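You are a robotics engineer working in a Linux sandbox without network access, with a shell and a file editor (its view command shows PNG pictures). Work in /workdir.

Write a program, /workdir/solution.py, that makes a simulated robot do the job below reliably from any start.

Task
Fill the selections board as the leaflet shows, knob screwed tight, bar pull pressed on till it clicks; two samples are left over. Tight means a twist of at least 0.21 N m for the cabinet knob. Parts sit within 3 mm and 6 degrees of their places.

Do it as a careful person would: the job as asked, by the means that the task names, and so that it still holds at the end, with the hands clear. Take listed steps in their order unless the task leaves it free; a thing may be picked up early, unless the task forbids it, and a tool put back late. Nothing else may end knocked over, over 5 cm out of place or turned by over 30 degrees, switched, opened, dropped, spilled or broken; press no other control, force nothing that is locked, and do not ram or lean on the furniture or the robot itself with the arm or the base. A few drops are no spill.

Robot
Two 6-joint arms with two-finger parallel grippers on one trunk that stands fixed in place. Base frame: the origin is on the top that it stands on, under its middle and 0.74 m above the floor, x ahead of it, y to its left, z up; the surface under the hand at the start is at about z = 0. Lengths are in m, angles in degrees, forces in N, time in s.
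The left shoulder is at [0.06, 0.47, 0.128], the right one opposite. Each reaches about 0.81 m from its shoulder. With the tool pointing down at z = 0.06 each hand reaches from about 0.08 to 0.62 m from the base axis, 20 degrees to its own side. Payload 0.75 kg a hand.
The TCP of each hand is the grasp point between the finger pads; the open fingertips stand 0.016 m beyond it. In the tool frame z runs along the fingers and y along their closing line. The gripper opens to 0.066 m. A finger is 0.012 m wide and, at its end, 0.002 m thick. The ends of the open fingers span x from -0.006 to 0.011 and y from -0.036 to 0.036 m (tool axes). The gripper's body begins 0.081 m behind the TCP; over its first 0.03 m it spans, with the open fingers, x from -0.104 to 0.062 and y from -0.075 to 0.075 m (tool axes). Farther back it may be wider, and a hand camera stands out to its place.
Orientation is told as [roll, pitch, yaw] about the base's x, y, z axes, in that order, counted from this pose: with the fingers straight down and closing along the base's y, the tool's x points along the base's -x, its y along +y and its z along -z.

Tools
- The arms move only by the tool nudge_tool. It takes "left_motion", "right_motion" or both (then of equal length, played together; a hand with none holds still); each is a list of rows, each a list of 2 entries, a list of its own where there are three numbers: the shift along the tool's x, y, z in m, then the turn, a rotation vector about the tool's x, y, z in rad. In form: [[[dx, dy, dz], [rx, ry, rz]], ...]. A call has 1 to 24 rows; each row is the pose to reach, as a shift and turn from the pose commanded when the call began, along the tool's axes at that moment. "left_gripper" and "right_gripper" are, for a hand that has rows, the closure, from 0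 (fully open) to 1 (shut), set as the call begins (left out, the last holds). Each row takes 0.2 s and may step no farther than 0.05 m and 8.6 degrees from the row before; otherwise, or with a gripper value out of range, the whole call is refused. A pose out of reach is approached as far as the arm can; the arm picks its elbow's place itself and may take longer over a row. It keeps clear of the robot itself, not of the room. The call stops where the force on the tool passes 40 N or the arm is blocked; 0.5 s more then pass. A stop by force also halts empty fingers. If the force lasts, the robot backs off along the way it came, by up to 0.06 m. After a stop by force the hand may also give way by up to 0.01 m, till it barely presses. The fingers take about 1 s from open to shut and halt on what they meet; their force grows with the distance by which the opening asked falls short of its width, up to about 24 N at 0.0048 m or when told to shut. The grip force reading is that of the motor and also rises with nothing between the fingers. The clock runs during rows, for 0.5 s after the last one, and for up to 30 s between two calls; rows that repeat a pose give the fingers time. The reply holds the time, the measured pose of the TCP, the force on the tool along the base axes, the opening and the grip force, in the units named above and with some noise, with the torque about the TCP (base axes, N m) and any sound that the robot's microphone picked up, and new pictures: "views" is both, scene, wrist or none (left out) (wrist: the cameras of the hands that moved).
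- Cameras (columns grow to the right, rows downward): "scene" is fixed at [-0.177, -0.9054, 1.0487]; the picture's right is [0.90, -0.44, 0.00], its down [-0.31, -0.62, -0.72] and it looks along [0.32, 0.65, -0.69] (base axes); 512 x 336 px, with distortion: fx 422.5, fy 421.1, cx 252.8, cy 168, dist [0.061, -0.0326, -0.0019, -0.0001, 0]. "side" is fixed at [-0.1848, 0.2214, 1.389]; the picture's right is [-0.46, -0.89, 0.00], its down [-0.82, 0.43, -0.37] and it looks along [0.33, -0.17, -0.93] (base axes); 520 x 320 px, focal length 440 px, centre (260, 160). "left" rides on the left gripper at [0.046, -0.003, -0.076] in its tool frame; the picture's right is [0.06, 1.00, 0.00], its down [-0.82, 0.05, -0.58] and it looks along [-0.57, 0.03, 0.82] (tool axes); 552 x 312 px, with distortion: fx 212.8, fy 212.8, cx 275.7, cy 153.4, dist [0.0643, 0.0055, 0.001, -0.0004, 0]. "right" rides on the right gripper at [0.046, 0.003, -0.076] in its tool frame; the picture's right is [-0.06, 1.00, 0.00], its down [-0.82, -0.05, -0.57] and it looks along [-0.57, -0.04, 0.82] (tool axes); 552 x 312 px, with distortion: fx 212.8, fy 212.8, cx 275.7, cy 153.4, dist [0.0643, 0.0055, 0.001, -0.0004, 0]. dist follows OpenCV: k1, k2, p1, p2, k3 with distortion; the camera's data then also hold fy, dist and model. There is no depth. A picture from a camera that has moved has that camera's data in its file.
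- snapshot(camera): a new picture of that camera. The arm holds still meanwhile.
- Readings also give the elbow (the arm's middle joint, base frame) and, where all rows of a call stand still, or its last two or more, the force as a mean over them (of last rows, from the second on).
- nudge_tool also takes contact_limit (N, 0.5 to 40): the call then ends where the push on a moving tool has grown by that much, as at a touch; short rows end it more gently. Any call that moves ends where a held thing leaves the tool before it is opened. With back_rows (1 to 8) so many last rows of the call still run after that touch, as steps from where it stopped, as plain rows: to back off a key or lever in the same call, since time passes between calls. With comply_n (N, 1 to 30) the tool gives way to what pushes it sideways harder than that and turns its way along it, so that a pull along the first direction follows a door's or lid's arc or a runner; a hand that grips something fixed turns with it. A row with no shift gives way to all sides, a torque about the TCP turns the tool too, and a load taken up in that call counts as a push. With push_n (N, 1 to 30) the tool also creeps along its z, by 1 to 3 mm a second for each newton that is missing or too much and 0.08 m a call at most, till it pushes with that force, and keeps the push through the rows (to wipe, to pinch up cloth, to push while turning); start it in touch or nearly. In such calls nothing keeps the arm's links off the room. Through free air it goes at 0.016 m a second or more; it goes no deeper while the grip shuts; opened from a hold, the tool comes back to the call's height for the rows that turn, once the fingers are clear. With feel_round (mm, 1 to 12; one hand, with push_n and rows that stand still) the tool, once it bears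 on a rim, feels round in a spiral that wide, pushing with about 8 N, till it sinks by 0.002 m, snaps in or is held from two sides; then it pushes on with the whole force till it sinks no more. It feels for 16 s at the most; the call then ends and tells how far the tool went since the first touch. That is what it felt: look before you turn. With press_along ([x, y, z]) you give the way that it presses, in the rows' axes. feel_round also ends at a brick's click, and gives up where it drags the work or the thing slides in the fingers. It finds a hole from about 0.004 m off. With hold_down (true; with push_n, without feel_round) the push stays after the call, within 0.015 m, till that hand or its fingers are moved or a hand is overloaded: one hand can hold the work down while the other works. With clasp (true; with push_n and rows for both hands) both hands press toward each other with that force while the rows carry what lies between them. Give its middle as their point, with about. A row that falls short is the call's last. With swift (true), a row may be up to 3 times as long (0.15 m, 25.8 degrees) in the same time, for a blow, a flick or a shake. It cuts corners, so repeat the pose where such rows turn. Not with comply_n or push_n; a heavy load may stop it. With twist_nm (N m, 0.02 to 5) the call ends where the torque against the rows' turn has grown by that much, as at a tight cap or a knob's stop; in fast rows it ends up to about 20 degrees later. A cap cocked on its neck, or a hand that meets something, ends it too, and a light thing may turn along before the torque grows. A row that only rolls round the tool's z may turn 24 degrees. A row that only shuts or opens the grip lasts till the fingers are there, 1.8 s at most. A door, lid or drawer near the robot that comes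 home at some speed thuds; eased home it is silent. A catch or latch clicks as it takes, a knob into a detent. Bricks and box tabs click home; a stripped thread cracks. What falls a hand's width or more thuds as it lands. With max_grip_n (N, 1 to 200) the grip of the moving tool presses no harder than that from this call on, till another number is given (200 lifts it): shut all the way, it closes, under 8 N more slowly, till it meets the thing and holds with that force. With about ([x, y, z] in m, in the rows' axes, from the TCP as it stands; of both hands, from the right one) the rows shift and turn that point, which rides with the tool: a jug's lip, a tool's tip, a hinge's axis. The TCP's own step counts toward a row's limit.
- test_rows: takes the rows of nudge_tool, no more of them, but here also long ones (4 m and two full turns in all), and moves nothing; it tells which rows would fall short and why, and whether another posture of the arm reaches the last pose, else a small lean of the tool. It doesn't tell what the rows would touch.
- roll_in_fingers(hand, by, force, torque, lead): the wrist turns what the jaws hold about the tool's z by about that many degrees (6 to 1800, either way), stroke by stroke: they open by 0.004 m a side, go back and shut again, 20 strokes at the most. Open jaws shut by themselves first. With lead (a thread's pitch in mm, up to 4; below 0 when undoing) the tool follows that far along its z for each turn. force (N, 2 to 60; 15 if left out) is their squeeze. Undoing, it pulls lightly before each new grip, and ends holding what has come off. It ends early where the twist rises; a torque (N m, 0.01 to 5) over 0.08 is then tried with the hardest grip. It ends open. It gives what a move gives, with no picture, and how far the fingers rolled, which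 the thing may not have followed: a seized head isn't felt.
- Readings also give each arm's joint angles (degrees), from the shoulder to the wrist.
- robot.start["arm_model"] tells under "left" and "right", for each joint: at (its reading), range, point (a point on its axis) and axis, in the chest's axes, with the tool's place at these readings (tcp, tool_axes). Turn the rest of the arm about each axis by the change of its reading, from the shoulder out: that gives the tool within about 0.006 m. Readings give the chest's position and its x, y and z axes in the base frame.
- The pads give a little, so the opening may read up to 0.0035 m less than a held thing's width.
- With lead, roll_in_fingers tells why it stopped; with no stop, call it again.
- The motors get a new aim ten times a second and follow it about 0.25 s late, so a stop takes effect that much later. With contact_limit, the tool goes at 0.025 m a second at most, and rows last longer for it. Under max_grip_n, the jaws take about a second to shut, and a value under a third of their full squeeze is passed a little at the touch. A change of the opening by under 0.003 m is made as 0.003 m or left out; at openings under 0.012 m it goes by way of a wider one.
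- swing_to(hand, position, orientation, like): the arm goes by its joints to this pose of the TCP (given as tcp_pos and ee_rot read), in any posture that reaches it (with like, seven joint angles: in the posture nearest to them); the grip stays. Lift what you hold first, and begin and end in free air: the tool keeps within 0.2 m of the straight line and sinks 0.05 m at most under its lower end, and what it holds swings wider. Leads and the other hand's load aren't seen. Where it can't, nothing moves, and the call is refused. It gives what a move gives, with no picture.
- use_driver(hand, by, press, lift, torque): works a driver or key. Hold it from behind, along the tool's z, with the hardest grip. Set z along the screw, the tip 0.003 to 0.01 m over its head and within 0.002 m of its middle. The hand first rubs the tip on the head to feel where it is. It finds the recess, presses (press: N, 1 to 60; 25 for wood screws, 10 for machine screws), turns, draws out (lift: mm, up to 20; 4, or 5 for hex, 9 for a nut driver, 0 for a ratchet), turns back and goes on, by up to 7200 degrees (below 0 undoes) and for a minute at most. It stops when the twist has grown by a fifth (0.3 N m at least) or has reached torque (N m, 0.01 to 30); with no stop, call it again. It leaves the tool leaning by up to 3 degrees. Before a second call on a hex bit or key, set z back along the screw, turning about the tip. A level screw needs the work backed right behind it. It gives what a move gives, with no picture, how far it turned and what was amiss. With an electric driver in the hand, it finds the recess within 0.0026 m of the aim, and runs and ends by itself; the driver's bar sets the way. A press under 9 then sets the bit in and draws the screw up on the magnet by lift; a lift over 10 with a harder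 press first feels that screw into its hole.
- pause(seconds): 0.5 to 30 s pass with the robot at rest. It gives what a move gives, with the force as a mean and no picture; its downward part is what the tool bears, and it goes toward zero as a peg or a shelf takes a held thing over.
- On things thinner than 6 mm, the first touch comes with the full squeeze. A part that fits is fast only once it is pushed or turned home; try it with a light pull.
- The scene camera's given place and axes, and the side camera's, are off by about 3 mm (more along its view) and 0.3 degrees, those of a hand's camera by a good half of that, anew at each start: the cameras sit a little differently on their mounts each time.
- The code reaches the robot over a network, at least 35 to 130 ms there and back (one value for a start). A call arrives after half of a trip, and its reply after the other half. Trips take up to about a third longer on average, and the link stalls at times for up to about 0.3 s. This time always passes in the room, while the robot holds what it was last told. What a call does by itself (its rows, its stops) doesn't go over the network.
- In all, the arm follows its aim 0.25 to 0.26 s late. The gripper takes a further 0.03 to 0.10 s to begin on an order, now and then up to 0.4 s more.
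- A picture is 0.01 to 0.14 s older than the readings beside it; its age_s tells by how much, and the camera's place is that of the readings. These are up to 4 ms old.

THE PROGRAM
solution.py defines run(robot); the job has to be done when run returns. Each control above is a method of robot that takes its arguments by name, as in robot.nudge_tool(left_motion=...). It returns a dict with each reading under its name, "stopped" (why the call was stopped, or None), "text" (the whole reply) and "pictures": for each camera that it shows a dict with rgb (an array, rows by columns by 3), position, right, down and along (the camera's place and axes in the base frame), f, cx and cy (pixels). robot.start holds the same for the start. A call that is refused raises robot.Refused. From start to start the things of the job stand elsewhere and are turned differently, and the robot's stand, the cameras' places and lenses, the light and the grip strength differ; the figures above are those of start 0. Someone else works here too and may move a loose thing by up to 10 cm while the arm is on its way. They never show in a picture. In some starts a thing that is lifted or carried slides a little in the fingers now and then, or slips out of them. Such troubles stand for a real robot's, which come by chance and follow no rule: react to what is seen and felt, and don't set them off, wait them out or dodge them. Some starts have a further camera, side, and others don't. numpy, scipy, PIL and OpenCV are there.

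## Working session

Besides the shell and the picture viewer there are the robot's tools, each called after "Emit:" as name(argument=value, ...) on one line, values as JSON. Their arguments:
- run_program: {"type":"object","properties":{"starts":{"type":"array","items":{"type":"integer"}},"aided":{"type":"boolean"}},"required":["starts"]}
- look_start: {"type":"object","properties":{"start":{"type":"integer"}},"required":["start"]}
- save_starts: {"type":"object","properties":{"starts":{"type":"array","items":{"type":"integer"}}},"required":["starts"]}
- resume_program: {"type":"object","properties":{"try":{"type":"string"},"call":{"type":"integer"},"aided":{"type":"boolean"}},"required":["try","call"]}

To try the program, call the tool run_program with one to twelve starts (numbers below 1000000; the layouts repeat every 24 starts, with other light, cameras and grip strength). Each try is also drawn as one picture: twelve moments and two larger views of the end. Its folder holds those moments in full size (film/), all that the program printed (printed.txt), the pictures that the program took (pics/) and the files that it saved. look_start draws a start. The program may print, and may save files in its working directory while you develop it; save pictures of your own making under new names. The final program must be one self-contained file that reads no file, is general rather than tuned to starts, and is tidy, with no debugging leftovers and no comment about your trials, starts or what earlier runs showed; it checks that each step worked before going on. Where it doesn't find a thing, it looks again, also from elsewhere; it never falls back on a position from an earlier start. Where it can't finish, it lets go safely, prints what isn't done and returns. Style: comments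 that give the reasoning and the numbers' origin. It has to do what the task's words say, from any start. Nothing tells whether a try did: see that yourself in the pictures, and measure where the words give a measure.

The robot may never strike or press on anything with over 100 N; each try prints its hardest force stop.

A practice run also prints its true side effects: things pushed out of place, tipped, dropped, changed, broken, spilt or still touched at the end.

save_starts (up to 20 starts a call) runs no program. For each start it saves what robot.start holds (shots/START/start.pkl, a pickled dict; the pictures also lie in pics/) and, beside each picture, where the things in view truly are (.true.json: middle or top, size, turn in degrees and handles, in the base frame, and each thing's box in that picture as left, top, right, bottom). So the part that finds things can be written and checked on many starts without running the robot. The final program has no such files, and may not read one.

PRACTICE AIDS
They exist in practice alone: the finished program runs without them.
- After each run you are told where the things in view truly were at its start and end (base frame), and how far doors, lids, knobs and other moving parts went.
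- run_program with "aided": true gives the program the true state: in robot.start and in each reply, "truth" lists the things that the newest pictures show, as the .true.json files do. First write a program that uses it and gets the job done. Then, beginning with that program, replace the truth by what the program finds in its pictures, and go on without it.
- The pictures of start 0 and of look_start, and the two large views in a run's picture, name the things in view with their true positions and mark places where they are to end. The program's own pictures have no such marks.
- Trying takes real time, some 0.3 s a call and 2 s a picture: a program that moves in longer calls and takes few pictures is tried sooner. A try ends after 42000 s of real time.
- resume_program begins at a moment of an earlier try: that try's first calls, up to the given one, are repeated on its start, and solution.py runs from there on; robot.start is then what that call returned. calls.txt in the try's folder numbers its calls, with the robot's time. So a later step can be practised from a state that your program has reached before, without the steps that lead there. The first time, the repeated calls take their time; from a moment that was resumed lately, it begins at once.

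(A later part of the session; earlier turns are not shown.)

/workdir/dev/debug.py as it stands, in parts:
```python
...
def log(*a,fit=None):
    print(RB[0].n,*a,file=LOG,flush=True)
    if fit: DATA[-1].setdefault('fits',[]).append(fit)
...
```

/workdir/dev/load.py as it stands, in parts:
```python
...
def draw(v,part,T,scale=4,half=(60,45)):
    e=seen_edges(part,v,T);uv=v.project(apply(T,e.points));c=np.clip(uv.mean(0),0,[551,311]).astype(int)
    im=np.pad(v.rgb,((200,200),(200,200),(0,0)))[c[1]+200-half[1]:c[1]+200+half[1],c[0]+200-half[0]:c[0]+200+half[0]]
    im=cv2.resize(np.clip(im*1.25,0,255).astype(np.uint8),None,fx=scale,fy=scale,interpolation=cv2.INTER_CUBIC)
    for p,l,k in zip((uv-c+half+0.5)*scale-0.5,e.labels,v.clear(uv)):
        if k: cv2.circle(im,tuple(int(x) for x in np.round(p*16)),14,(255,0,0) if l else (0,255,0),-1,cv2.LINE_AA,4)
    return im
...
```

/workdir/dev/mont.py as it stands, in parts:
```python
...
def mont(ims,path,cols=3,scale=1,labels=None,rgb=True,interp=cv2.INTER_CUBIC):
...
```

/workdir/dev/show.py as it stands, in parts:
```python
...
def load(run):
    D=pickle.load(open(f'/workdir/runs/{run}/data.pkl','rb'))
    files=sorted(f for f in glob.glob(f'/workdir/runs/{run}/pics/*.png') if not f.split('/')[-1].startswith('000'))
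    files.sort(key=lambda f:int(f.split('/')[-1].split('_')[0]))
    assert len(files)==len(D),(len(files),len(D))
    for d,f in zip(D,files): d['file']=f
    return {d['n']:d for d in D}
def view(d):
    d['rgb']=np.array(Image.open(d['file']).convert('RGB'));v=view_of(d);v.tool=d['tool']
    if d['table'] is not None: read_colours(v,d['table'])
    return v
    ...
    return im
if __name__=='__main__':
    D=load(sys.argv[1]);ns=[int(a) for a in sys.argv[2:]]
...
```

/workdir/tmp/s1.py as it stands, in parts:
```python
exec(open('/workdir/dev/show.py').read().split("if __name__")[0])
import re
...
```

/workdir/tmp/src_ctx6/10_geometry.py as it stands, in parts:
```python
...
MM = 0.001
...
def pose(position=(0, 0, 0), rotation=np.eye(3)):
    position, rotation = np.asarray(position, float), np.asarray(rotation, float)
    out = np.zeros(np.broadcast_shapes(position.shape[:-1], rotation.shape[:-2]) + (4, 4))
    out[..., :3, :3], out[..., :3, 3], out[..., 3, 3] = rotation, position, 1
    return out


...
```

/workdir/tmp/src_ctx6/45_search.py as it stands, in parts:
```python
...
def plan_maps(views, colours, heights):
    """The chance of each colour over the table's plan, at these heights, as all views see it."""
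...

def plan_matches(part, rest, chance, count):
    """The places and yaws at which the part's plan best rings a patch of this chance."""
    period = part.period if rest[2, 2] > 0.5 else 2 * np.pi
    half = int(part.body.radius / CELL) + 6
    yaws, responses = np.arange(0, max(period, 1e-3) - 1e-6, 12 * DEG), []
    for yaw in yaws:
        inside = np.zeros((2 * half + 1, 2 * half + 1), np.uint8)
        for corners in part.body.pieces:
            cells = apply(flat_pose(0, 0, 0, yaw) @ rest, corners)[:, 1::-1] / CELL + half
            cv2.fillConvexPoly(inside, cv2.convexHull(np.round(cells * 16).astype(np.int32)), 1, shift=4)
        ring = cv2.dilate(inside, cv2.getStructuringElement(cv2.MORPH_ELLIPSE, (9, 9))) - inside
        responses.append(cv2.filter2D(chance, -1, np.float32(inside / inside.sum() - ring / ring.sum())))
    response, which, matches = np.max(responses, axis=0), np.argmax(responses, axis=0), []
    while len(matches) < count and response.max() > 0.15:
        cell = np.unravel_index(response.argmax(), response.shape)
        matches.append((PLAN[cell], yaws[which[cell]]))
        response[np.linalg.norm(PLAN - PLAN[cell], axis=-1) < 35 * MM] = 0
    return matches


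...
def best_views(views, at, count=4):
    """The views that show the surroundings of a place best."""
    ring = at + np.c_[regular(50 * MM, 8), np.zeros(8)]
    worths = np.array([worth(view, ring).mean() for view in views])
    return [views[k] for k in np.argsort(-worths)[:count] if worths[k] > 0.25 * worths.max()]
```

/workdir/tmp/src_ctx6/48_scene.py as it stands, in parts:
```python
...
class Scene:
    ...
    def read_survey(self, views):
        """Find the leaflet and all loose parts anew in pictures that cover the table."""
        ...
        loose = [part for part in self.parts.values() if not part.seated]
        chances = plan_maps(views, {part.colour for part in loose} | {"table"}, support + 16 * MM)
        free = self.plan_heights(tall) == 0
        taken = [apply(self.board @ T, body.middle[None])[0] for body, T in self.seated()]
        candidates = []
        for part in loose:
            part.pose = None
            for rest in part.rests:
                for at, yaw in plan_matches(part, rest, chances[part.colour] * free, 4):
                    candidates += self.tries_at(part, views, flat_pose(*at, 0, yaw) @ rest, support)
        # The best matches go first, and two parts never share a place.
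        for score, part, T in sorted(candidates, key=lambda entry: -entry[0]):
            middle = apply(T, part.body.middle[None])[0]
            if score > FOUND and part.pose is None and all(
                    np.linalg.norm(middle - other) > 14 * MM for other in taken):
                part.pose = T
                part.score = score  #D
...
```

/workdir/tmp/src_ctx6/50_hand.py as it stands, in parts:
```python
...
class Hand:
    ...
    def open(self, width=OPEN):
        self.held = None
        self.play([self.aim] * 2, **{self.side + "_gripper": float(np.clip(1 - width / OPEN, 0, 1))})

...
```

View /workdir/tmp/a.png

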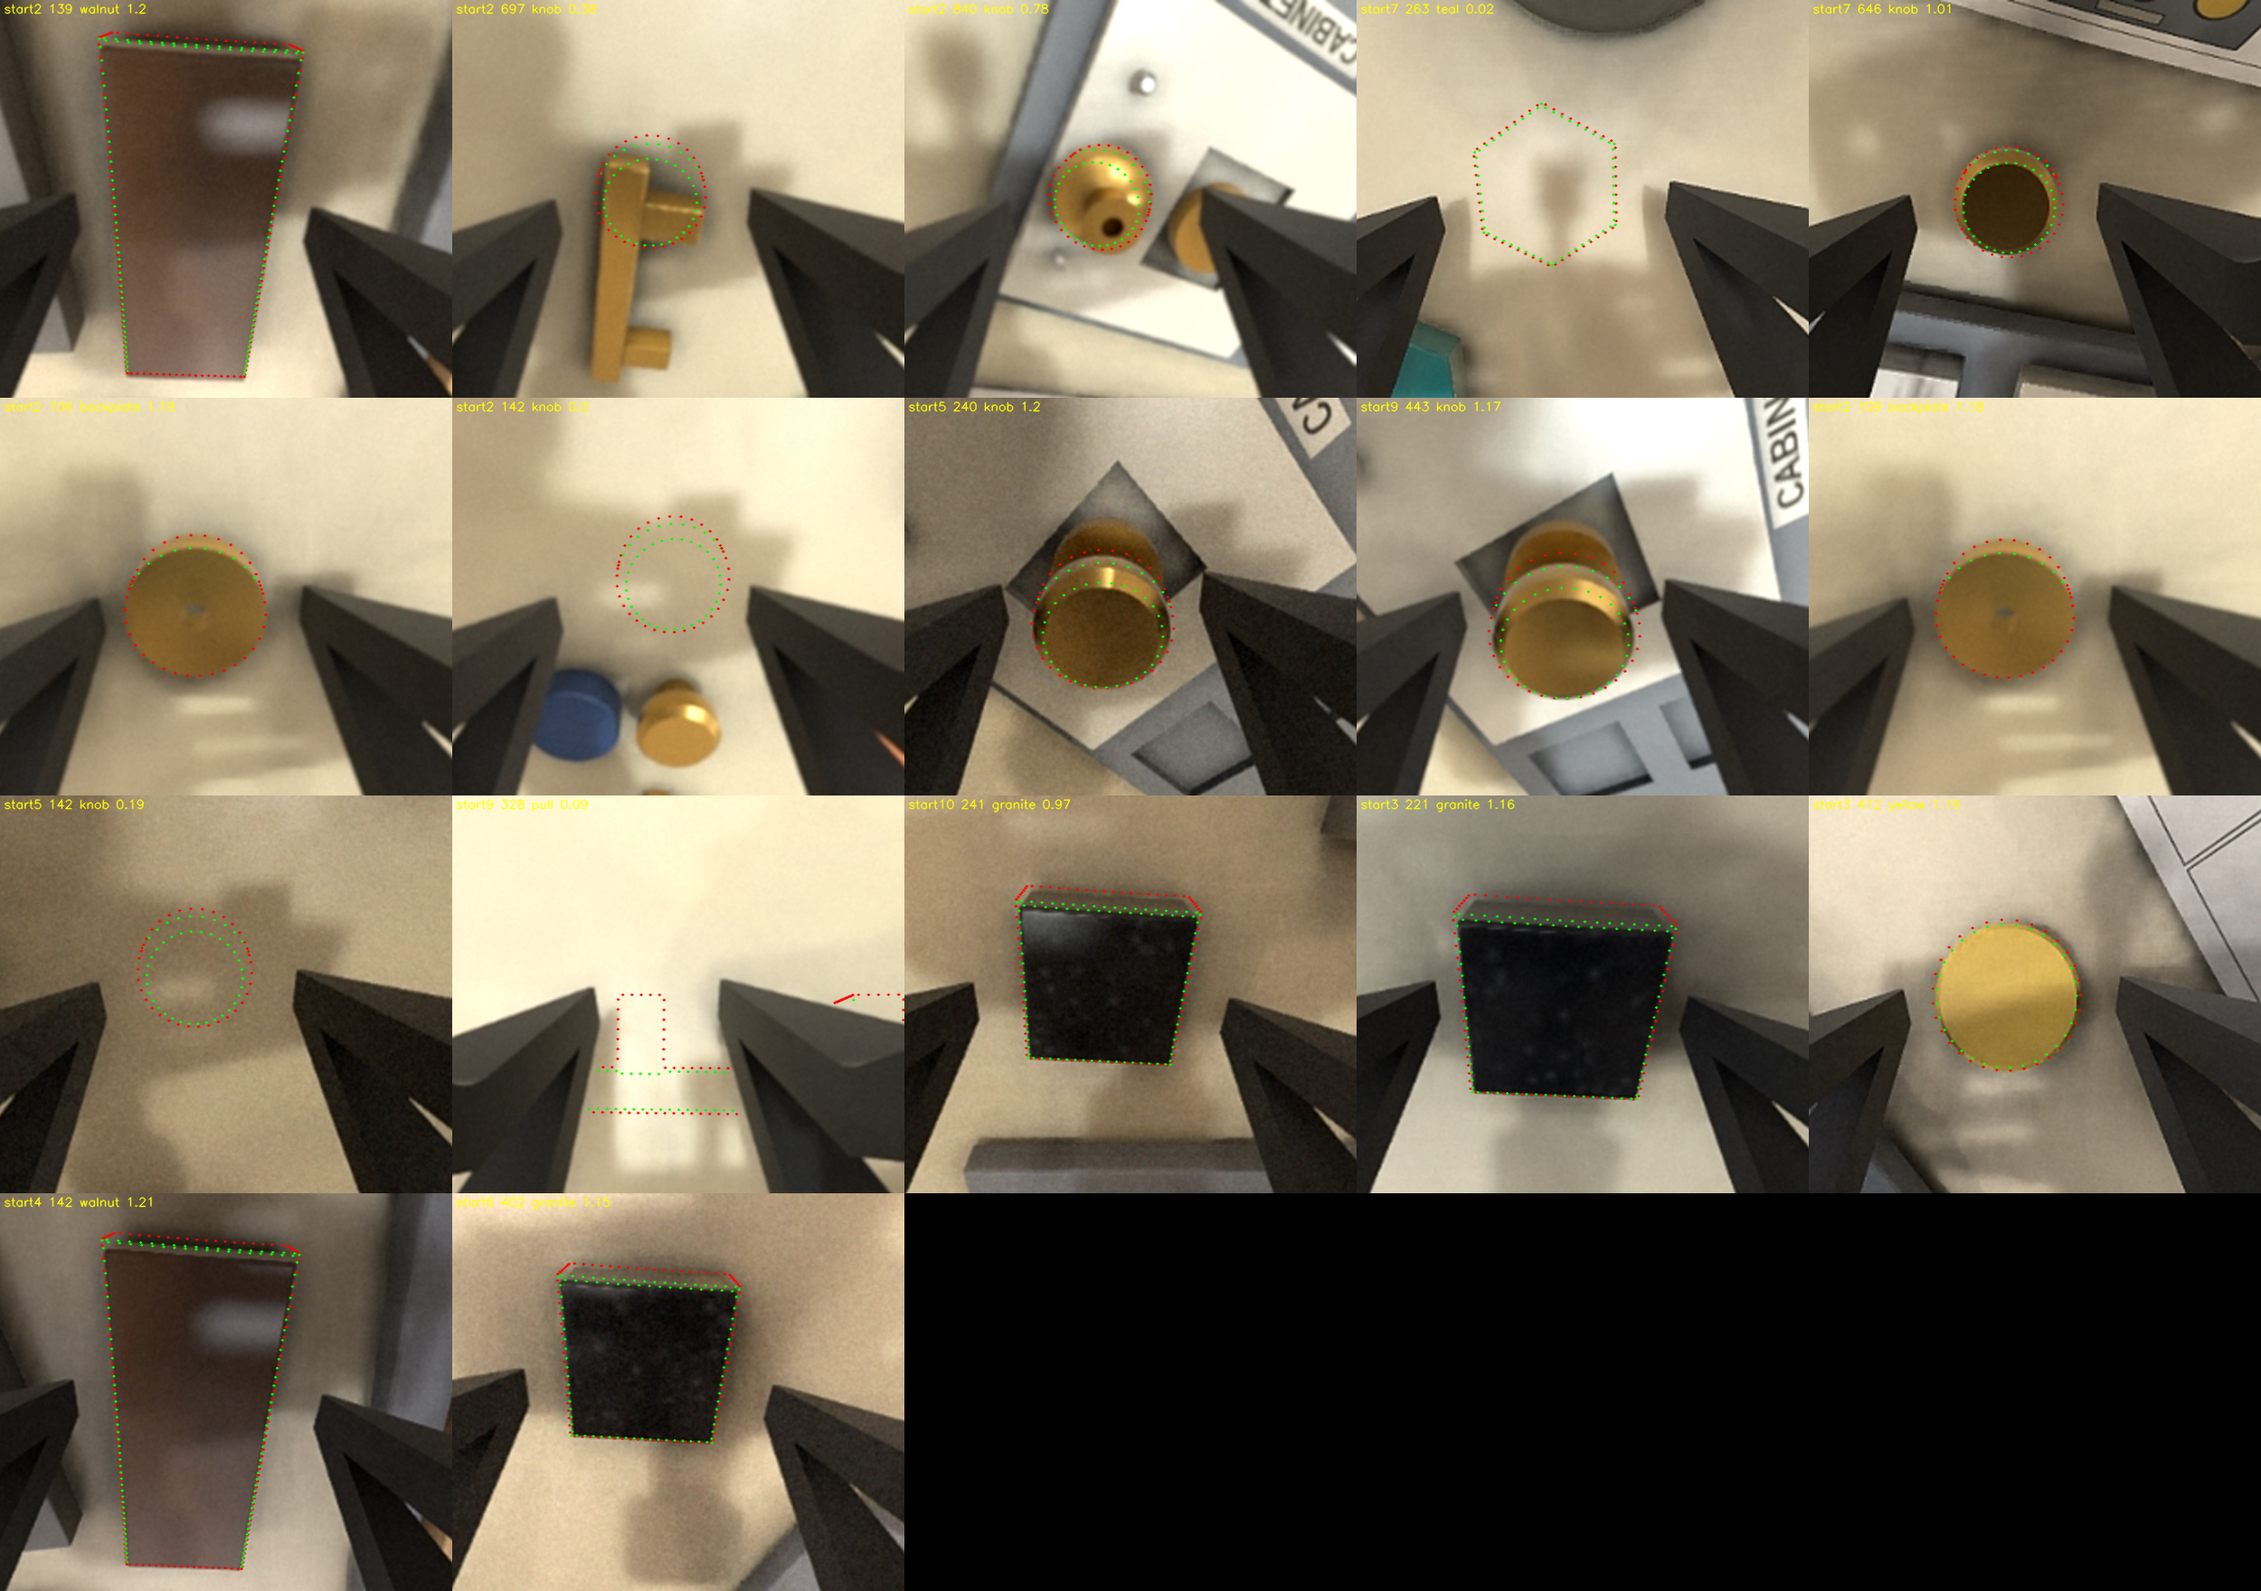

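```bash
cd /workdir && python3 - <<'E'
import glob,re,numpy as np
np.set_printoptions(precision=1,suppress=True,linewidth=200)
R={};F=[]
for f in sorted(glob.glob('runs/026_*/log.txt')):
    L=open(f).read().split('\n');name=None;nh=0
    for i,l in enumerate(L):
        if ' hover ' in l: nh+=1
        if ' pushed ' in l: name=l.split()[2];landed=L[i-1];pushed=l
        if '  kin ' in l:
            seen=np.array(re.findall(r'seen \[([^\]]*)\]',l)[0].split(),float);rise=float(L[i+1].split()[2])
            ok=any(' seated ' in x for x in L[i:i+14])
            if ok: R.setdefault(name,[]).append((seen[0],seen[1],seen[5],rise,nh))
            else: F.append((f[9:-8],name,seen[[0,1,2,5]],rise,re.sub(' +',' ',landed)[:70]))
            nh=0
for k,v in R.items():
    v=np.array(v);print(k,'x',v[:,0],'y',v[:,1],'yaw',v[:,2] if k in('oak','walnut','marble','granite','teal','orange','pull') else '','rise',v[:,3],'hov',v[:,4].astype(int))
for x in F: print(*x)
E
```

```text
oak x [-0.3  0.  -0.2  0.2  0.4 -0.2] y [-0.1 -0.5 -0.4 -0.6 -0.2 -0. ] yaw [ 0.  -0.   0.1 -0.1  0.2  0.2] rise [-6.  -5.9 -6.1 -5.9 -6.3 -6.4] hov [4 3 2 4 3 4]
walnut x [ 0.6  0.5 -0.   0.  -0.1 -0.2] y [-0.3 -0.5 -0.6 -0.4 -0.1 -0.3] yaw [-0.1 -0.1 -0.1 -0.1 -0.2 -0. ] rise [-5.8 -6.1 -5.6 -5.4 -6.1 -6.1] hov [4 4 4 1 2 3]
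marble x [ 0.2 -0.1 -0.4 -0.   0.3] y [-0.   0.2 -0.2  0.2 -0.2] yaw [-0.1 -0.4 -0.1 -0.1 -0.6] rise [-6.3 -5.8 -5.8 -6.1 -5.9] hov [4 3 3 4 4]
granite x [1.4 1.2 0.9 1.  0.9] y [-0.4 -0.4  0.1 -0.3 -0.5] yaw [-0.2 -0.1 -0.   0.  -0.1] rise [-7.1 -6.2 -7.2 -7.3 -7.2] hov [4 4 2 2 4]
teal x [ 0.2 -0.4  0.3 -0.  -0.2] y [0.4 0.8 0.7 0.8 0.1] yaw [ 0.4  0.2 -0.1 -0.5  0.2] rise [-7.6 -6.5 -6.  -7.4 -5.7] hov [4 4 4 4 4]
orange x [0.6 0.6 0.7 0.6 0.4] y [0.2 0.1 0.1 0.  0.3] yaw [0.3 0.3 0.4 0.2 0.3] rise [-6.7 -5.9 -5.3 -6.4 -6.7] hov [4 3 3 3 4]
green x [ 0.6  0.2  0.6 -0.1  0.6] y [0.5 0.2 1.  0.2 0.3] yaw  rise [-6.5 -6.  -5.9 -6.1 -6.5] hov [4 2 4 2 4]
blue x [-0.3  0.3  0.3 -0.2  0.3] y [0.4 0.6 0.1 0.3 0.5] yaw  rise [-5.7 -6.  -4.3 -6.5 -6.2] hov [4 1 3 4 1]
yellow x [-0.1  0.6 -0.  -0.1 -0.3] y [0.9 0.1 0.3 1.  0.4] yaw  rise [-5.  -5.8 -5.  -5.2 -4.7] hov [4 4 2 2 4]
backplate x [-0.3  0.4 -0.4 -0.7 -0.3] y [-1.  -0.  -0.1 -0.5 -0.8] yaw  rise [-19.  -17.7 -19.1 -17.6 -18.1] hov [4 2 2 4 4]
knob x [ 0.1 -0.   0.4  0.2 -0.1] y [-0.2  0.1 -0.4 -0.2  0. ] yaw  rise [-4.1 -3.6 -4.  -3.9 -4.1] hov [4 3 4 4 3]
pull x [-0.9 -0.6 -0.4 -0.6 -0.8] y [0.9 0.4 0.7 0.6 0.6] yaw [-0.   0.2  0.1  0.2  0. ] rise [-6.1 -6.4 -7.  -6.1 -6.2] hov [1 2 2 2 3]
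start10 oak [ 0.5 -0.5 -1.2  0. ] -0.9 124 landed [ 0.8 -0.6 -1.2 0.1 -0.2 0. ] [ 2.6 -3.8 9. ] 3.5
start10 orange [-1.9  1.3 -0.3  0.4] -0.0 420 landed [-2. 1.1 -0. 0.1 0.2 0.2] [1.5 4.2 5.7] 3.7
start10 backplate [ 1.5 -0.3 -0.2 -0.1] -0.3 595 landed [ 1.4 -0.1 -0.6 -0.2 0.1 -0.2] [1.2 1. 7.2] 3.0
start10 knob [ 1.3  1.1  0.  -0. ] -0.4 652 landed [ 1.2 1.4 -0.3 0. -0. -0.1] [ 4.4 4.6 13.5] 4.2
start4 blue [ 1.7 -1.1 -3.  -0.3] 0.7 459 landed [ 1.1 -0.3 -1.5 -0. -0.2 -0.1] [0.2 3.1 5.8] 4.2
start6 marble [ 0.1 -0.5 -3.5  0.1] -1.6 280 landed [-1.1 -0.9 -0.1 -0.1 -0.1 -0.2] [ 4.5 -5.8 8.9] 2.1
start8 granite [-0.9  1.5 -0.4  0. ] 0.1 234 landed [-0.5 1.7 -0.8 0.2 0.1 0.2] [ 5.3 -8.5 12. ] 3.3
```

```bash
cd /workdir && grep -E "plan granite|survey|take granite|put granite" runs/026_start6/log.txt | cut -c1-330; grep -E "plan oak|take oak|put oak" runs/026_start11/log.txt | cut -c1-200; cat tmp/p.py | head -40; cat dev/layouts.py | head -30; ls runs/026_start6/*.bin
```

```text
95 survey [180.3  57.7  13.5] oak:[-93. 339.   1.]1.8 walnut:[-29. 236.   1.]1.7 ash:[ 55. 310.   1.]1.7 marble:[-187.  305.    2.]1.8 granite:[-199.  194.    1.]1.4 teal:[  41. -286.    0.]1.8 orange:[ 230. -363.   -1.]1.9 green:[ 222. -233.   -0.]2.0 blue:[-150. -355.    0.]2.0 yellow:[-120. -229.   -0.]1.6 pink:[ -83. -300.  
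215 survey [180.2  57.8  13.3] walnut:[-53. 233.   1.]1.8 ash:[ 55. 310.   1.]1.6 marble:[-186.  305.    2.]1.8 granite:[-369.  440.    3.]1.1 teal:[  41. -286.   -0.]1.9 orange:[ 230. -363.   -1.]1.9 green:[ 222. -233.   -1.]1.9 blue:[-150. -356.    0.]2.0 yellow:[-120. -229.   -0.]1.6 pink:[ -83. -300.   -0.]1.8 backplate:[ -7
392 survey [180.1  56.8  13.4] ash:[ 55. 310.   2.]1.6 granite:[-199.  194.    0.]1.5 teal:[  41. -286.    0.]1.8 orange:[ 229. -363.   -0.]1.9 green:[ 222. -233.    0.]2.0 blue:[-150. -356.    0.]2.0 yellow:[-120. -229.    0.]1.6 pink:[ -83. -300.   -0.]1.8 backplate:[ -72. -390.   -0.]2.0 knob:[-211. -129.    0.]1.7 pull:[ 106
397 plan granite left 1.5 lean 0 0 open [63. 63.] True [ 80.   1. 130.   3.  47.  13.  61.  43.  59.   2.  76.  63.]
407 take granite left [-0.   0.2 -0.1  0.2 -0.   0.4] 4
100 plan oak left 1.1 lean 0 0 open [64. 64.] True [ 26. -21. 153.  -2.  45.  99.  53.  22.  95.  -2.  59.  51.]
191 plan oak left 1.6 lean 10 10 open [64. 64.] True [ 38. -19. 151. -14.  49. 119.  57.  19. 100. -13.  52.  61.]
199 take oak left [-0.7 -0.5 -0.  -0.1  0.2 -0. ] 3
exec(open('/workdir/dev/layouts.py').read().split("if __name__")[0])
class FakeRobot:
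    class Refused(Exception): pass
    def __init__(s,st): s.start=st
    def test_rows(s,**k): return dict(text='every row is in reach')
ORDER=list(RECESSES)+['backplate','knob','pull']
def lean_of(T): return np.degrees(np.arccos(-T[2,2]))*np.sign(-T[2,0]+1e-9)
def goto(P,h,goal):
    path=P.route(h,goal)
    if path is None: print('   NO ROUTE');m=-1
    else: m=P.last_room[2:-2].min() if len(P.last_room)>4 else 0.04
    h.command=h.chain.forward(h.joints_for(goal));return m
import os;THR=float(os.environ.get("THR",3))
for n in [int(a) for a in sys.argv[1:]] or range(24):
    S,B,st,T=scene_of(n);rb=FakeRobot(st);H=[Hand(rb,s) for s in('left','right')]
    for h in H: h.base_guess=pose(-B);h.command=pose([0.34,np.sign(h.chain.shoulder[1])*0.42,0.25],TOOL_DOWN)
    P=Planner(S,H);out=[];t0=time.time()
    for name in ORDER:
        p=S.parts[name]
        for leg in range(4):
            try: a,b,final=P.next_move(p,lambda h:True)
            except Trouble as e: out.append(f'\n  !!! {e}\n');break
            h=a.hand;h.width=a.opening;m1=goto(P,h,above(a.tool));h.held=p;h.grip=inverse(a.grasp.tool);m2=goto(P,h,above(b.tool));h.held=None
            if a.cost>THR or not final or min(m1,m2)<0.012: out.append(f"{name}:{h.side[0]} c{a.cost:.1f} l{lean_of(a.tool):.0f} o{(a.opening-p.width)*500:.0f}"+('' if final else f' ->{(b.pose[:2,3]*1000).round()}')+(f' room{m1*1000:.0f},{m2*1000:.0f}' if min(m1,m2)<0.012 else ''))
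            p.pose=b.pose
            if final: break
        p.seated=True
    print(n,round(time.time()-t0),'; '.join(out),flush=True)
exec(open('/workdir/dev/load.py').read())
import json
def layout(n):
    T={}
    for f in glob.glob(f'/workdir/shots/{n}/pics/*.true.json'):
        for t in json.load(open(f))['things']: T[short(t['name'])]=t
    return T
def start_of(n): return pickle.load(open(f'/workdir/shots/{n}/start.pkl','rb'))
def scene_of(n):
    T=layout(n);B=np.array(T['board']['centre'])*[1,1,0]
    st=start_of(n);sh=[Chain(st,s).shoulder for s in('left','right')]
    S=Scene(pose(-B),sh)
    for k,p in S.parts.items():
        if k in T: p.pose=true_pose(p,T[k],B)
    c=np.array(T['leaflet']['centre'])-B
    S.leaflet=flat_pose(c[0],c[1],0,(T['leaflet']['yaw']+90)*DEG)@pose([-0.0965,0,0])
    S.inland=np.minimum(0.59-abs(PLAN[...,1]),np.minimum(0.41-PLAN[...,0],PLAN[...,0]+B[0]+0.05))
    return S,B,st,T
def plot(S,extra=(),scale=330):
    im=np.full((int(0.9*scale),int(1.4*scale),3),235,np.uint8)
    def px(P): return np.round(np.c_[(0.7-P[:,1])*scale,(0.45-P[:,0])*scale]).astype(np.int32)
    cv2.polylines(im,[px(np.array([[0.41,0.59],[0.41,-0.59],[-0.5,-0.59],[-0.5,0.59]]))],True,(150,150,150))
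    col=dict(oak=(220,160,80),walnut=(110,60,30),marble=(255,255,255),granite=(20,20,20),ash=(150,150,150),teal=(0,140,140),orange=(240,100,0),green=(60,160,60),blue=(30,60,200),yellow=(240,220,0),pink=(240,130,170),backplate=(190,150,0),knob=(255,0,0),pull=(190,150,0))
    for body,T in S.robot+S.board_bodies()[:2]+[(LEAFLET,S.leaflet)]:
        for c in body.pieces: cv2.polylines(im,[cv2.convexHull(px(apply(T,c)))],True,(80,80,80))
    for k,p in S.parts.items():
        if p.pose is not None:
            for c in p.body.pieces: cv2.fillConvexPoly(im,cv2.convexHull(px(apply(p.pose,c))),col[k])
    for body,T in extra:
        for c in body.pieces: cv2.polylines(im,[cv2.convexHull(px(apply(T,c)))],True,(255,0,255))
runs/026_start6/ck_133_fit_walnut.bin
runs/026_start6/ck_252_fit_marble.bin
runs/026_start6/ck_316_fit_granite.bin
runs/026_start6/ck_432_fit_teal.bin
runs/026_start6/ck_477_fit_orange.bin
runs/026_start6/ck_516_fit_green.bin
runs/026_start6/ck_549_fit_blue.bin
runs/026_start6/ck_587_fit_yellow.bin
runs/026_start6/ck_619_fit_backplate.bin
runs/026_start6/ck_632_set_in_backplate.bin
runs/026_start6/ck_660_fit_knob.bin
runs/026_start6/ck_660_make_fast_backplate.bin
runs/026_start6/ck_673_set_in_knob.bin
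runs/026_start6/ck_699_make_fast_knob.bin
runs/026_start6/ck_862_fit_pull.bin
runs/026_start6/ck_897_set_in_pull.bin
runs/026_start6/ck_917_make_fast_pull.bin
runs/026_start6/ck_95_fit_oak.bin
```

```bash
cd /workdir && cat > tmp/s2.py <<'E'
exec(open('/workdir/dev/show.py').read().split("if __name__")[0])
import re
def surveys(run):
    D=load(run);L=open(f'/workdir/runs/{run}/log.txt').read().split('\n')
    base=[np.array(re.findall(r'\[([^\]]*)\]',l)[-1].split(),float)*MM for l in L if 'calibrated left' in l][-1]
    for l in L:
        if re.match(r'\d+ survey (\[|False)',l):
            n=int(l.split()[0]);ks=[k for k in D if k<=n][::-1];V=[]
            for k in ks:
                d=D[k]
                if d['table'] is None or d['board'] is None or d.get('fits') or d['held'] or len(V)==18 or d['tool'][2,3]<0.26 or (V and k<V[-1]['n']-14): break
                V.append(d)
            yield n,V[::-1],base
def scene_for(V,base):
    S=Scene(pose(base),[np.array([0.06,0.47,0.128]),np.array([0.06,-0.47,0.128])]);S.board=V[-1]['board']
    for k in V[-1]['seated']: S.parts[k].seated=True
    return S
if __name__=='__main__':
  for n,V,base in surveys(sys.argv[1]):
    if str(n)!=sys.argv[2]: continue
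    S=scene_for(V,base);W=[view(d) for d in V];print(len(W));S.read_survey(W)
    for s,p,T in S.candidates:
        if p.name==sys.argv[3]: print(round(s,2),(T[:3,3]*1000).round())
    ch=plan_maps(W,{sys.argv[3]},np.float32(16*MM))[sys.argv[3]]
    ims=[np.repeat(np.uint8(255*ch[::-1,::-1,None]),3,2)]
    at=np.array([float(x) for x in sys.argv[4:6]]+[0])*MM
    T=max([c for c in S.candidates if c[1].name==sys.argv[3]],key=lambda c:-np.linalg.norm(c[2][:3,3]-at))[2]
    for v in best_views(W,at): ims.append(draw(v,S.parts[sys.argv[3]],T,4,(55,36)))
    T=S.parts[sys.argv[3]].pose
    for v in best_views(W,T[:3,3])[:3]: ims.append(draw(v,S.parts[sys.argv[3]],T,4,(55,36)))
    mont(ims,'/workdir/tmp/a.png',4)
E
python3 tmp/s2.py 026_start6 215 granite -199 194
```

```text
18
1.04 [-368.  439.    4.]
0.62 [ 436. -107.   -2.]
0.62 [-364. -419.    1.]
0.49 [-243. -601.    2.]
```

View /workdir/tmp/a.png

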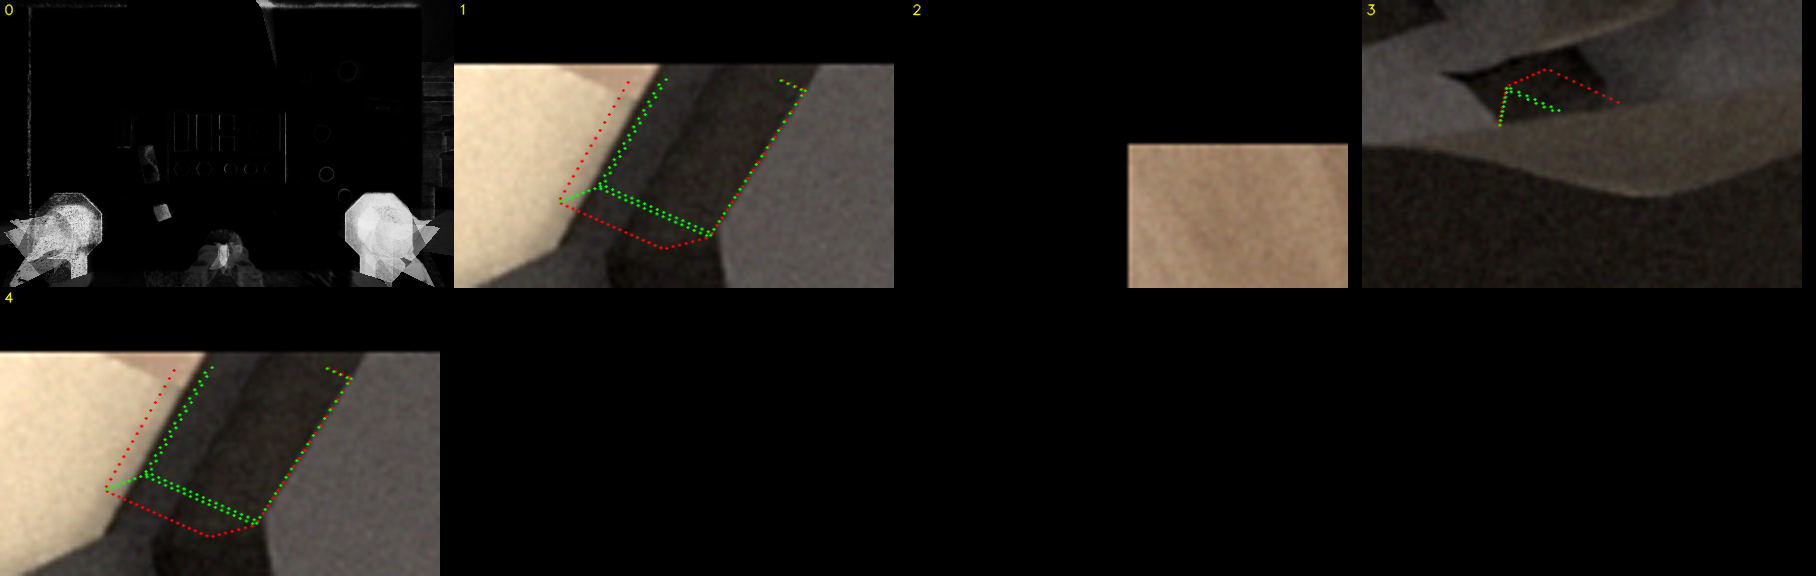

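```bash
cd /workdir && python3 - <<'E'
p='src/45_search.py';s=open(p).read()
s=s.replace('''def plan_matches(part, rest, chance, count):
    """The places and yaws at which the part's plan best rings a patch of this chance."""''','''def plan_matches(part, rest, chance, free, count):
    """The free places and the yaws at which the part's plan best rings a patch of this chance."""''')
s=s.replace('''        responses.append(cv2.filter2D(chance, -1, np.float32(inside / inside.sum() - ring / ring.sum())))
''','''        # The ring counts double, so that the border of a large patch, such as an arm, is no match.
        kernel = np.float32(inside / inside.sum() - 2 * (ring / ring.sum()))
        responses.append(cv2.filter2D(chance, -1, kernel) * free)
''')
s=s.replace("response.max() > 0.15","response.max() > 0.1")
open(p,'w').write(s)
p='src/48_scene.py';s=open(p).read()
s=s.replace("plan_matches(part, rest, chances[part.colour] * free, 4)","plan_matches(part, rest, chances[part.colour], free, 5)")
open(p,'w').write(s)
E
cat > tmp/s3.py <<'E'
exec(open('/workdir/tmp/s2.py').read().split("if __name__=='__main__':\n  for")[0])
for run in sys.argv[1:]:
    L=open(f'/workdir/runs/{run}/log.txt').read().split('\n')
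    for j,(n,V,base) in enumerate(surveys(run)):
        if j>2: break
        old=[l for l in L if l.startswith(f'{n} survey [')][0]
        old={k:np.array(v.split(),float) for k,v in re.findall(r'(\w+):\[([^\]]*)\]',old)}
        S=scene_for(V,base);t=time.time();S.read_survey([view(d) for d in V]);o=[]
        for k,p in S.parts.items():
            if p.seated: continue
            if p.pose is None: o.append(k+':MISSING');continue
            c=[(s,T) for s,q,T in S.candidates if q is p];same=[np.linalg.norm(T[:2,3]-p.pose[:2,3])<0.02 for s,T in c]
            rank=same.index(True);other=max([s for (s,T),m in zip(c,same) if not m],default=0)
            gap=np.linalg.norm(p.pose[:2,3]*1000-old[k][:2]) if k in old else 999
            if gap>3 or p.score<1.45 or rank>1 or other>p.score-0.35: o.append(f'{k}:{p.score:.2f}/{other:.2f} r{rank}'+(f' GAP{gap:.0f}' if gap>3 else ''))
        print(run,n,len(V),round(time.time()-t),*o,flush=True)
E
(python3 tmp/s3.py 026_start3 026_start4 026_start6 026_start8 021_start1 021_start17 024_start2 024_start12 > tmp/o1.txt 2>&1 &); python3 tmp/s3.py 026_start10 026_start11 021_start2 021_start7 024_start5 024_start9 > tmp/o2.txt 2>&1; sleep 30; cat tmp/o1.txt tmp/o2.txt
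```

```text
026_start3 95 18 12 ash:1.43/0.82 r0 granite:1.35/0.56 r0 pull:1.90/1.60 r3
026_start4 95 18 11 pull:1.45/1.27 r4
026_start4 213 18 11 pull:1.57/1.15 r4
026_start4 854 18 7 ash:1.43/0.73 r0 pull:1.47/1.31 r5
026_start6 95 18 11 granite:1.35/0.53 r0 pull:1.90/1.39 r5
026_start6 215 18 11 granite:1.29/0.65 r1 GAP299 pull:1.89/1.43 r4
026_start6 392 18 9 pull:1.89/1.53 r5
026_start8 95 18 10 pull:1.81/1.55 r3
021_start1 95 18 11 ash:1.18/0.60 r2 GAP999 marble:1.70/1.35 r0 granite:1.32/0.35 r0 pull:1.86/1.52 r5
021_start1 604 18 7 ash:1.28/0.69 r0 GAP999
021_start1 691 18 7 ash:1.23/0.65 r1 GAP999 pull:1.77/1.49 r6
021_start17 95 18 11 pull:1.87/1.59 r4
021_start17 761 18 4
021_start17 840 18 4
024_start2 95 18 12 teal:1.41/0.00 r0 pull:1.85/1.51 r3
024_start12 95 18 12 pull:1.84/1.44 r3
024_start12 209 18 11 pull:1.83/1.47 r3
026_start10 95 18 12 pull:1.86/1.56 r5
026_start10 308 18 9 pull:1.89/1.53 r5
026_start10 917 18 7 pull:1.84/1.52 r5
026_start11 95 18 11 pull:1.78/1.55 r3
026_start11 174 18 11 pull:1.83/1.61 r3
026_start11 340 18 10 pull:1.80/1.56 r3
021_start2 95 18 12 teal:1.42/0.00 r0 pull:1.80/1.43 r3
021_start2 237 18 10 marble:1.61/1.33 r0 teal:1.41/0.00 r0 pull:1.76/1.42 r3
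021_start2 689 18 8 knob:1.22/1.47 r1 pull:1.70/1.43 r5
021_start7 95 18 11 pull:1.92/1.67 r4
021_start7 327 18 9 backplate:1.94/0.72 r2 pull:1.88/1.52 r5
021_start7 604 18 8 knob:1.93/1.13 r3 pull:1.93/1.56 r4
024_start5 95 18 12 granite:1.29/0.75 r0 pull:1.79/1.52 r4
024_start5 206 18 11 granite:1.33/0.72 r0 knob:1.69/1.48 r0 pull:1.80/1.55 r4
024_start9 95 18 11 pull:1.50/1.33 r3
024_start9 393 18 10 pull:1.44/0.58 r0
```

```bash
cd /workdir; sed -n '/^625 /,/^660 /p' runs/026_start3/moves.txt | cut -c1-150 | awk 'NR<=14 || NR>=22'; sed -n '/^650 /,/^657 /p' runs/026_start3/calls.txt | cut -c1-200 | head
```

```text
625 1205.9 nudge r 2 {'right_gripper': 0.242} [0.3463, -0.109, 0.0633] [-2.0, -3.2, -0.6] 0.0498 []
626 1207.5 nudge r 5 {} [0.3451, -0.1104, 0.098] [0.9, 1.8, -6.0] 0.0498 []
627 1208.4 swing r 0 {'hand': 'right', 'position': [0.34611866238318695, -0.1090605061217778, 0.12821044350323033], 'orientation': [-1.726695355596533
628 1209.3 nudge r 2 {'right_gripper': 0.242} [0.3443, -0.1112, 0.1122] [-0.5, -1.3, -5.0] 0.0498 []
630 1214.7 nudge r 23 {} [0.2835, -0.1869, 0.1469] [7.9, 8.7, 1.2] 0.0498 []
631 1219.9 nudge r 23 {} [0.3438, -0.1104, 0.1042] [-7.3, -9.2, -2.7] 0.0498 []
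633 1223.9 nudge r 16 {} [0.3463, -0.1099, 0.0841] [0.8, 1.0, 3.5] 0.0498 []
634 1227.9 nudge r 17 {} [0.3461, -0.1091, 0.087] [0.4, 0.1, 3.8] 0.0498 []
635 1231.9 nudge r 17 {} [0.3462, -0.1094, 0.0881] [1.3, 0.7, 4.3] 0.0498 []
636 1235.7 nudge r 16 {} [0.3457, -0.1099, 0.0631] [0.1, -0.4, 3.9] 0.0498 []
637 1239.7 nudge r 17 {} [0.3464, -0.1089, 0.0651] [1.1, 0.7, 3.8] 0.0498 []
638 1243.7 nudge r 17 {} [0.3455, -0.1078, 0.0648] [1.3, 0.9, 4.9] 0.0498 []
639 1245.1 nudge r 3 {'max_grip_n': 200, 'right_gripper': 1.0} [0.3461, -0.1088, 0.064] [1.0, 1.7, 6.0] 0.03 []
640 1245.9 nudge r 1 {} [0.3461, -0.1088, 0.064] [3.9, 3.8, 7.7] 0.03 []
648 1252.3 nudge r 1 {} [0.3461, -0.1088, 0.064] [2.7, 1.8, 8.2] 0.03 []
649 1253.1 nudge r 1 {} [0.3461, -0.1088, 0.064] [3.3, 1.7, 7.9] 0.03 []
650 1253.9 nudge r 1 {} [0.3461, -0.1088, 0.064] [4.6, 4.1, 8.7] 0.03 []
651 1254.7 nudge r 1 {} [0.3461, -0.1088, 0.064] [5.6, 3.9, 7.9] 0.03 []
652 1255.4 nudge r 1 {} [0.3461, -0.1088, 0.064] [3.4, 2.0, 8.4] 0.03 []
653 1256.2 nudge r 1 {} [0.3461, -0.1088, 0.064] [3.1, 2.6, 8.0] 0.03 []
654 1258.3 nudge r 2 {'right_gripper': 0.242} [0.3461, -0.1087, 0.064] [-3.3, -2.8, -0.2] 0.0502 ["right hand out of reach, approached as far as the a
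655 1259.8 nudge r 5 {} [0.3432, -0.1118, 0.0936] [0.7, 1.5, -6.8] 0.0502 []
656 1260.7 swing r 0 {'hand': 'right', 'position': [0.34601812993930176, -0.10876655873034093, 0.12901059181711433], 'orientation': [0.271889020668424
659 1263.1 nudge r 7 {} [0.4152, -0.112, 0.1365] [-8.6, -9.3, -2.1] 0.0502 []
663 1265.8 nudge r 2 {'right_gripper': 0.53} [0.4153, -0.1119, 0.1364] [-2.8, -2.7, 0.3] 0.0312 []
665 1271.2 nudge r 23 {} [0.4688, -0.193, 0.0992] [12.5, 7.3, -0.7] 0.0312 []
666 1276.3 nudge r 23 {} [0.5107, -0.3032, 0.0874] [12.2, 2.2, -2.7] 0.0312 []
667 1277.5 nudge r 3 {} [0.5122, -0.3035, 0.0586] [0.9, -0.8, 4.2] 0.0312 []
668 1281.1 nudge r 15 {} [0.5109, -0.3046, 0.0322] [1.9, 0.0, 5.0] 0.0312 []
670 1285.4 nudge r 17 {} [0.5139, -0.3039, 0.0346] [1.1, -1.7, 3.9] 0.0312 []
671 1289.2 nudge r 16 {} [0.5144, -0.3031, 0.0222] [1.5, -1.0, 4.1] 0.0312 []
673 1291.0 nudge r 3 {'max_grip_n': 200, 'right_gripper': 1.0} [0.5138, -0.3032, 0.0216] [2.7, -0.5, 5.0] 0.0125 []
674 1292.6 nudge r 5 {} [0.509, -0.3042, 0.0506] [0.6, -0.2, -9.3] 0.0125 []
676 1297.8 nudge r 22 {} [0.4559, -0.3353, 0.0531] [-5.2, -2.5, 2.0] 0.0125 []
677 1301.6 nudge r 16 {} [0.4548, -0.3339, 0.0231] [0.8, 0.1, 2.1] 0.0125 []
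678 1305.6 nudge r 17 {} [0.4596, -0.332, 0.0295] [0.2, 1.5, 3.0] 0.0125 []
679 1309.4 nudge r 16 {} [0.4599, -0.3331, 0.0181] [-2.2, -0.1, 8.6] 0.0125 []
680 1310.6 nudge r 2 {'right_gripper': 0.53} [0.462, -0.3311, 0.0181] [0.5, 0.6, 5.6] 0.0304 []
681 1312.2 nudge r 5 {} [0.4388, -0.3052, 0.0284] [0.7, 0.1, -7.3] 0.0308 []
684 1314.0 nudge r 2 {'right_gripper': 0.53} [0.439, -0.305, 0.0289] [0.7, 0.3, -7.0] 0.0308 []
686 1319.3 nudge r 23 {} [0.4251, -0.3597, 0.1289] [9.7, 2.8, -0.9] 0.0308 []
687 1321.3 nudge r 7 {} [0.4254, -0.3606, 0.0776] [0.9, -0.5, 5.2] 0.0308 []
688 1325.1 nudge r 16 {} [0.4261, -0.3612, 0.0591] [1.1, 0.9, 4.7] 0.0308 []
690 1329.3 nudge r 17 {} [0.4256, -0.3636, 0.0577] [1.6, 0.2, 4.5] 0.0308 []
691 1333.1 nudge r 16 {} [0.4259, -0.363, 0.0398] [0.9, 0.6, 4.4] 0.0308 []
693 1334.9 nudge r 3 {'max_grip_n': 200, 'right_gripper': 1.0} [0.4256, -0.3623, 0.0391] [-0.9, -0.3, 4.7] 0.0122 []
694 1336.5 nudge r 5 {} [0.4219, -0.3631, 0.0714] [2.2, 0.8, -7.8] 0.0122 []
697 1340.9 nudge r 16 {} [0.3304, -0.1598, 0.0991] [0.7, 0.3, 3.6] 0.0122 []
699 1345.1 nudge r 16 {} [0.3324, -0.1612, 0.0829] [0.9, 1.5, 4.1] 0.0122 []
700 1349.1 nudge r 17 {} [0.3321, -0.1593, 0.0799] [1.0, 0.6, 3.7] 0.0122 []
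702 1353.5 nudge r 17 {} [0.3317, -0.1601, 0.08] [1.1, 0.8, 3.2] 0.0122 []
704 1357.8 nudge r 17 {} [0.3316, -0.1593, 0.0743] [0.5, 1.7, 3.7] 0.0122 []
705 1358.8 nudge r 2 {} [0.3316, -0.1592, 0.0723] [0.1, 1.5, 3.8] 0.0122 []
706 1360.0 nudge r 2 {} [0.3313, -0.1598, 0.0705] [0.2, 1.2, 3.7] 0.0122 []
707 1361.0 nudge r 2 {} [0.3313, -0.1595, 0.07] [2.4, 4.5, 11.2] 0.0122 []
708 1362.0 nudge r 2 {} [0.3313, -0.1595, 0.07] [1.1, 2.1, 14.0] 0.0122 []
710 1363.5 nudge r 2 {'right_gripper': 0.53} [0.3322, -0.161, 0.066] [0.5, 1.1, 3.7] 0.0312 []
711 1365.1 nudge r 5 {} [0.3305, -0.1639, 0.0984] [0.9, 0.5, -7.4] 0.0312 []
714 1367.5 nudge r 7 {} [0.2621, -0.163, 0.1164] [5.9, 9.2, -0.5] 0.0312 []
716 1369.3 nudge r 2 {'right_gripper': 1.0} [0.2612, -0.1634, 0.1168] [0.5, -0.7, -3.5] 0.0 []
718 1373.6 nudge r 17 {} [0.3435, -0.1582, 0.1084] [-6.7, -7.6, -1.4] 0.0 []
720 1377.6 nudge r 16 {} [0.3468, -0.1563, 0.0944] [0.9, 1.1, 3.5] 0.0 []
721 1381.6 nudge r 17 {} [0.3453, -0.1554, 0.0925] [-0.2, -0.8, 3.8] 0.0 []
722 1385.6 nudge r 17 {} [0.3464, -0.1546, 0.0942] [0.3, 0.7, 4.0] 0.0 []
723 1389.4 nudge r 16 {} [0.3459, -0.1555, 0.0834] [1.1, 0.5, 4.6] 0.0 []
724 1390.3 nudge r 2 {} [0.345, -0.154, 0.0809] [1.6, 1.6, 4.8] 0.0 []
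725 1391.3 nudge r 2 {} [0.3452, -0.1542, 0.0808] [1.6, 1.7, 6.7] 0.0 []
726 1392.3 nudge r 2 {} [0.3462, -0.154, 0.0807] [1.5, 2.8, 12.0] 0.0 []
727 1393.3 nudge r 2 {} [0.3461, -0.1542, 0.0806] [4.2, 5.3, 12.9] 0.0 []
728 1394.4 nudge r 2 {} [0.346, -0.1542, 0.0806] [0.1, 0.9, 13.6] 0.0 []
729 1395.4 nudge r 2 {} [0.346, -0.1543, 0.0805] [-2.8, -1.7, 13.3] 0.0 []
730 1396.5 nudge r 2 {} [0.3448, -0.1541, 0.0796] [-0.6, 1.0, 19.4] 0.0 ['heard: snap']
731 1398.5 nudge r 7 {} [0.3437, -0.1562, 0.1085] [1.0, 0.6, -6.5] 0.0 []
732 1400.3 nudge r 2 {'right_gripper': 0.0} [0.3443, -0.1553, 0.1106] [3.1, 3.8, -4.3] 0.0661 []
735 1402.7 nudge r 7 {} [0.3445, -0.2233, 0.1297] [8.7, 8.2, 0.2] 0.0661 []
738 1407.2 nudge r 17 {} [0.3356, -0.4168, 0.2452] [8.0, 1.7, 2.8] 0.0661 []
650 1253.9 s nudge_tool
651 1254.7 s nudge_tool
652 1255.4 s nudge_tool
653 1256.2 s nudge_tool
654 1258.3 s nudge_tool
655 1259.8 s nudge_tool
656 1260.7 s swing_to
657 1260.8 s snapshot
```

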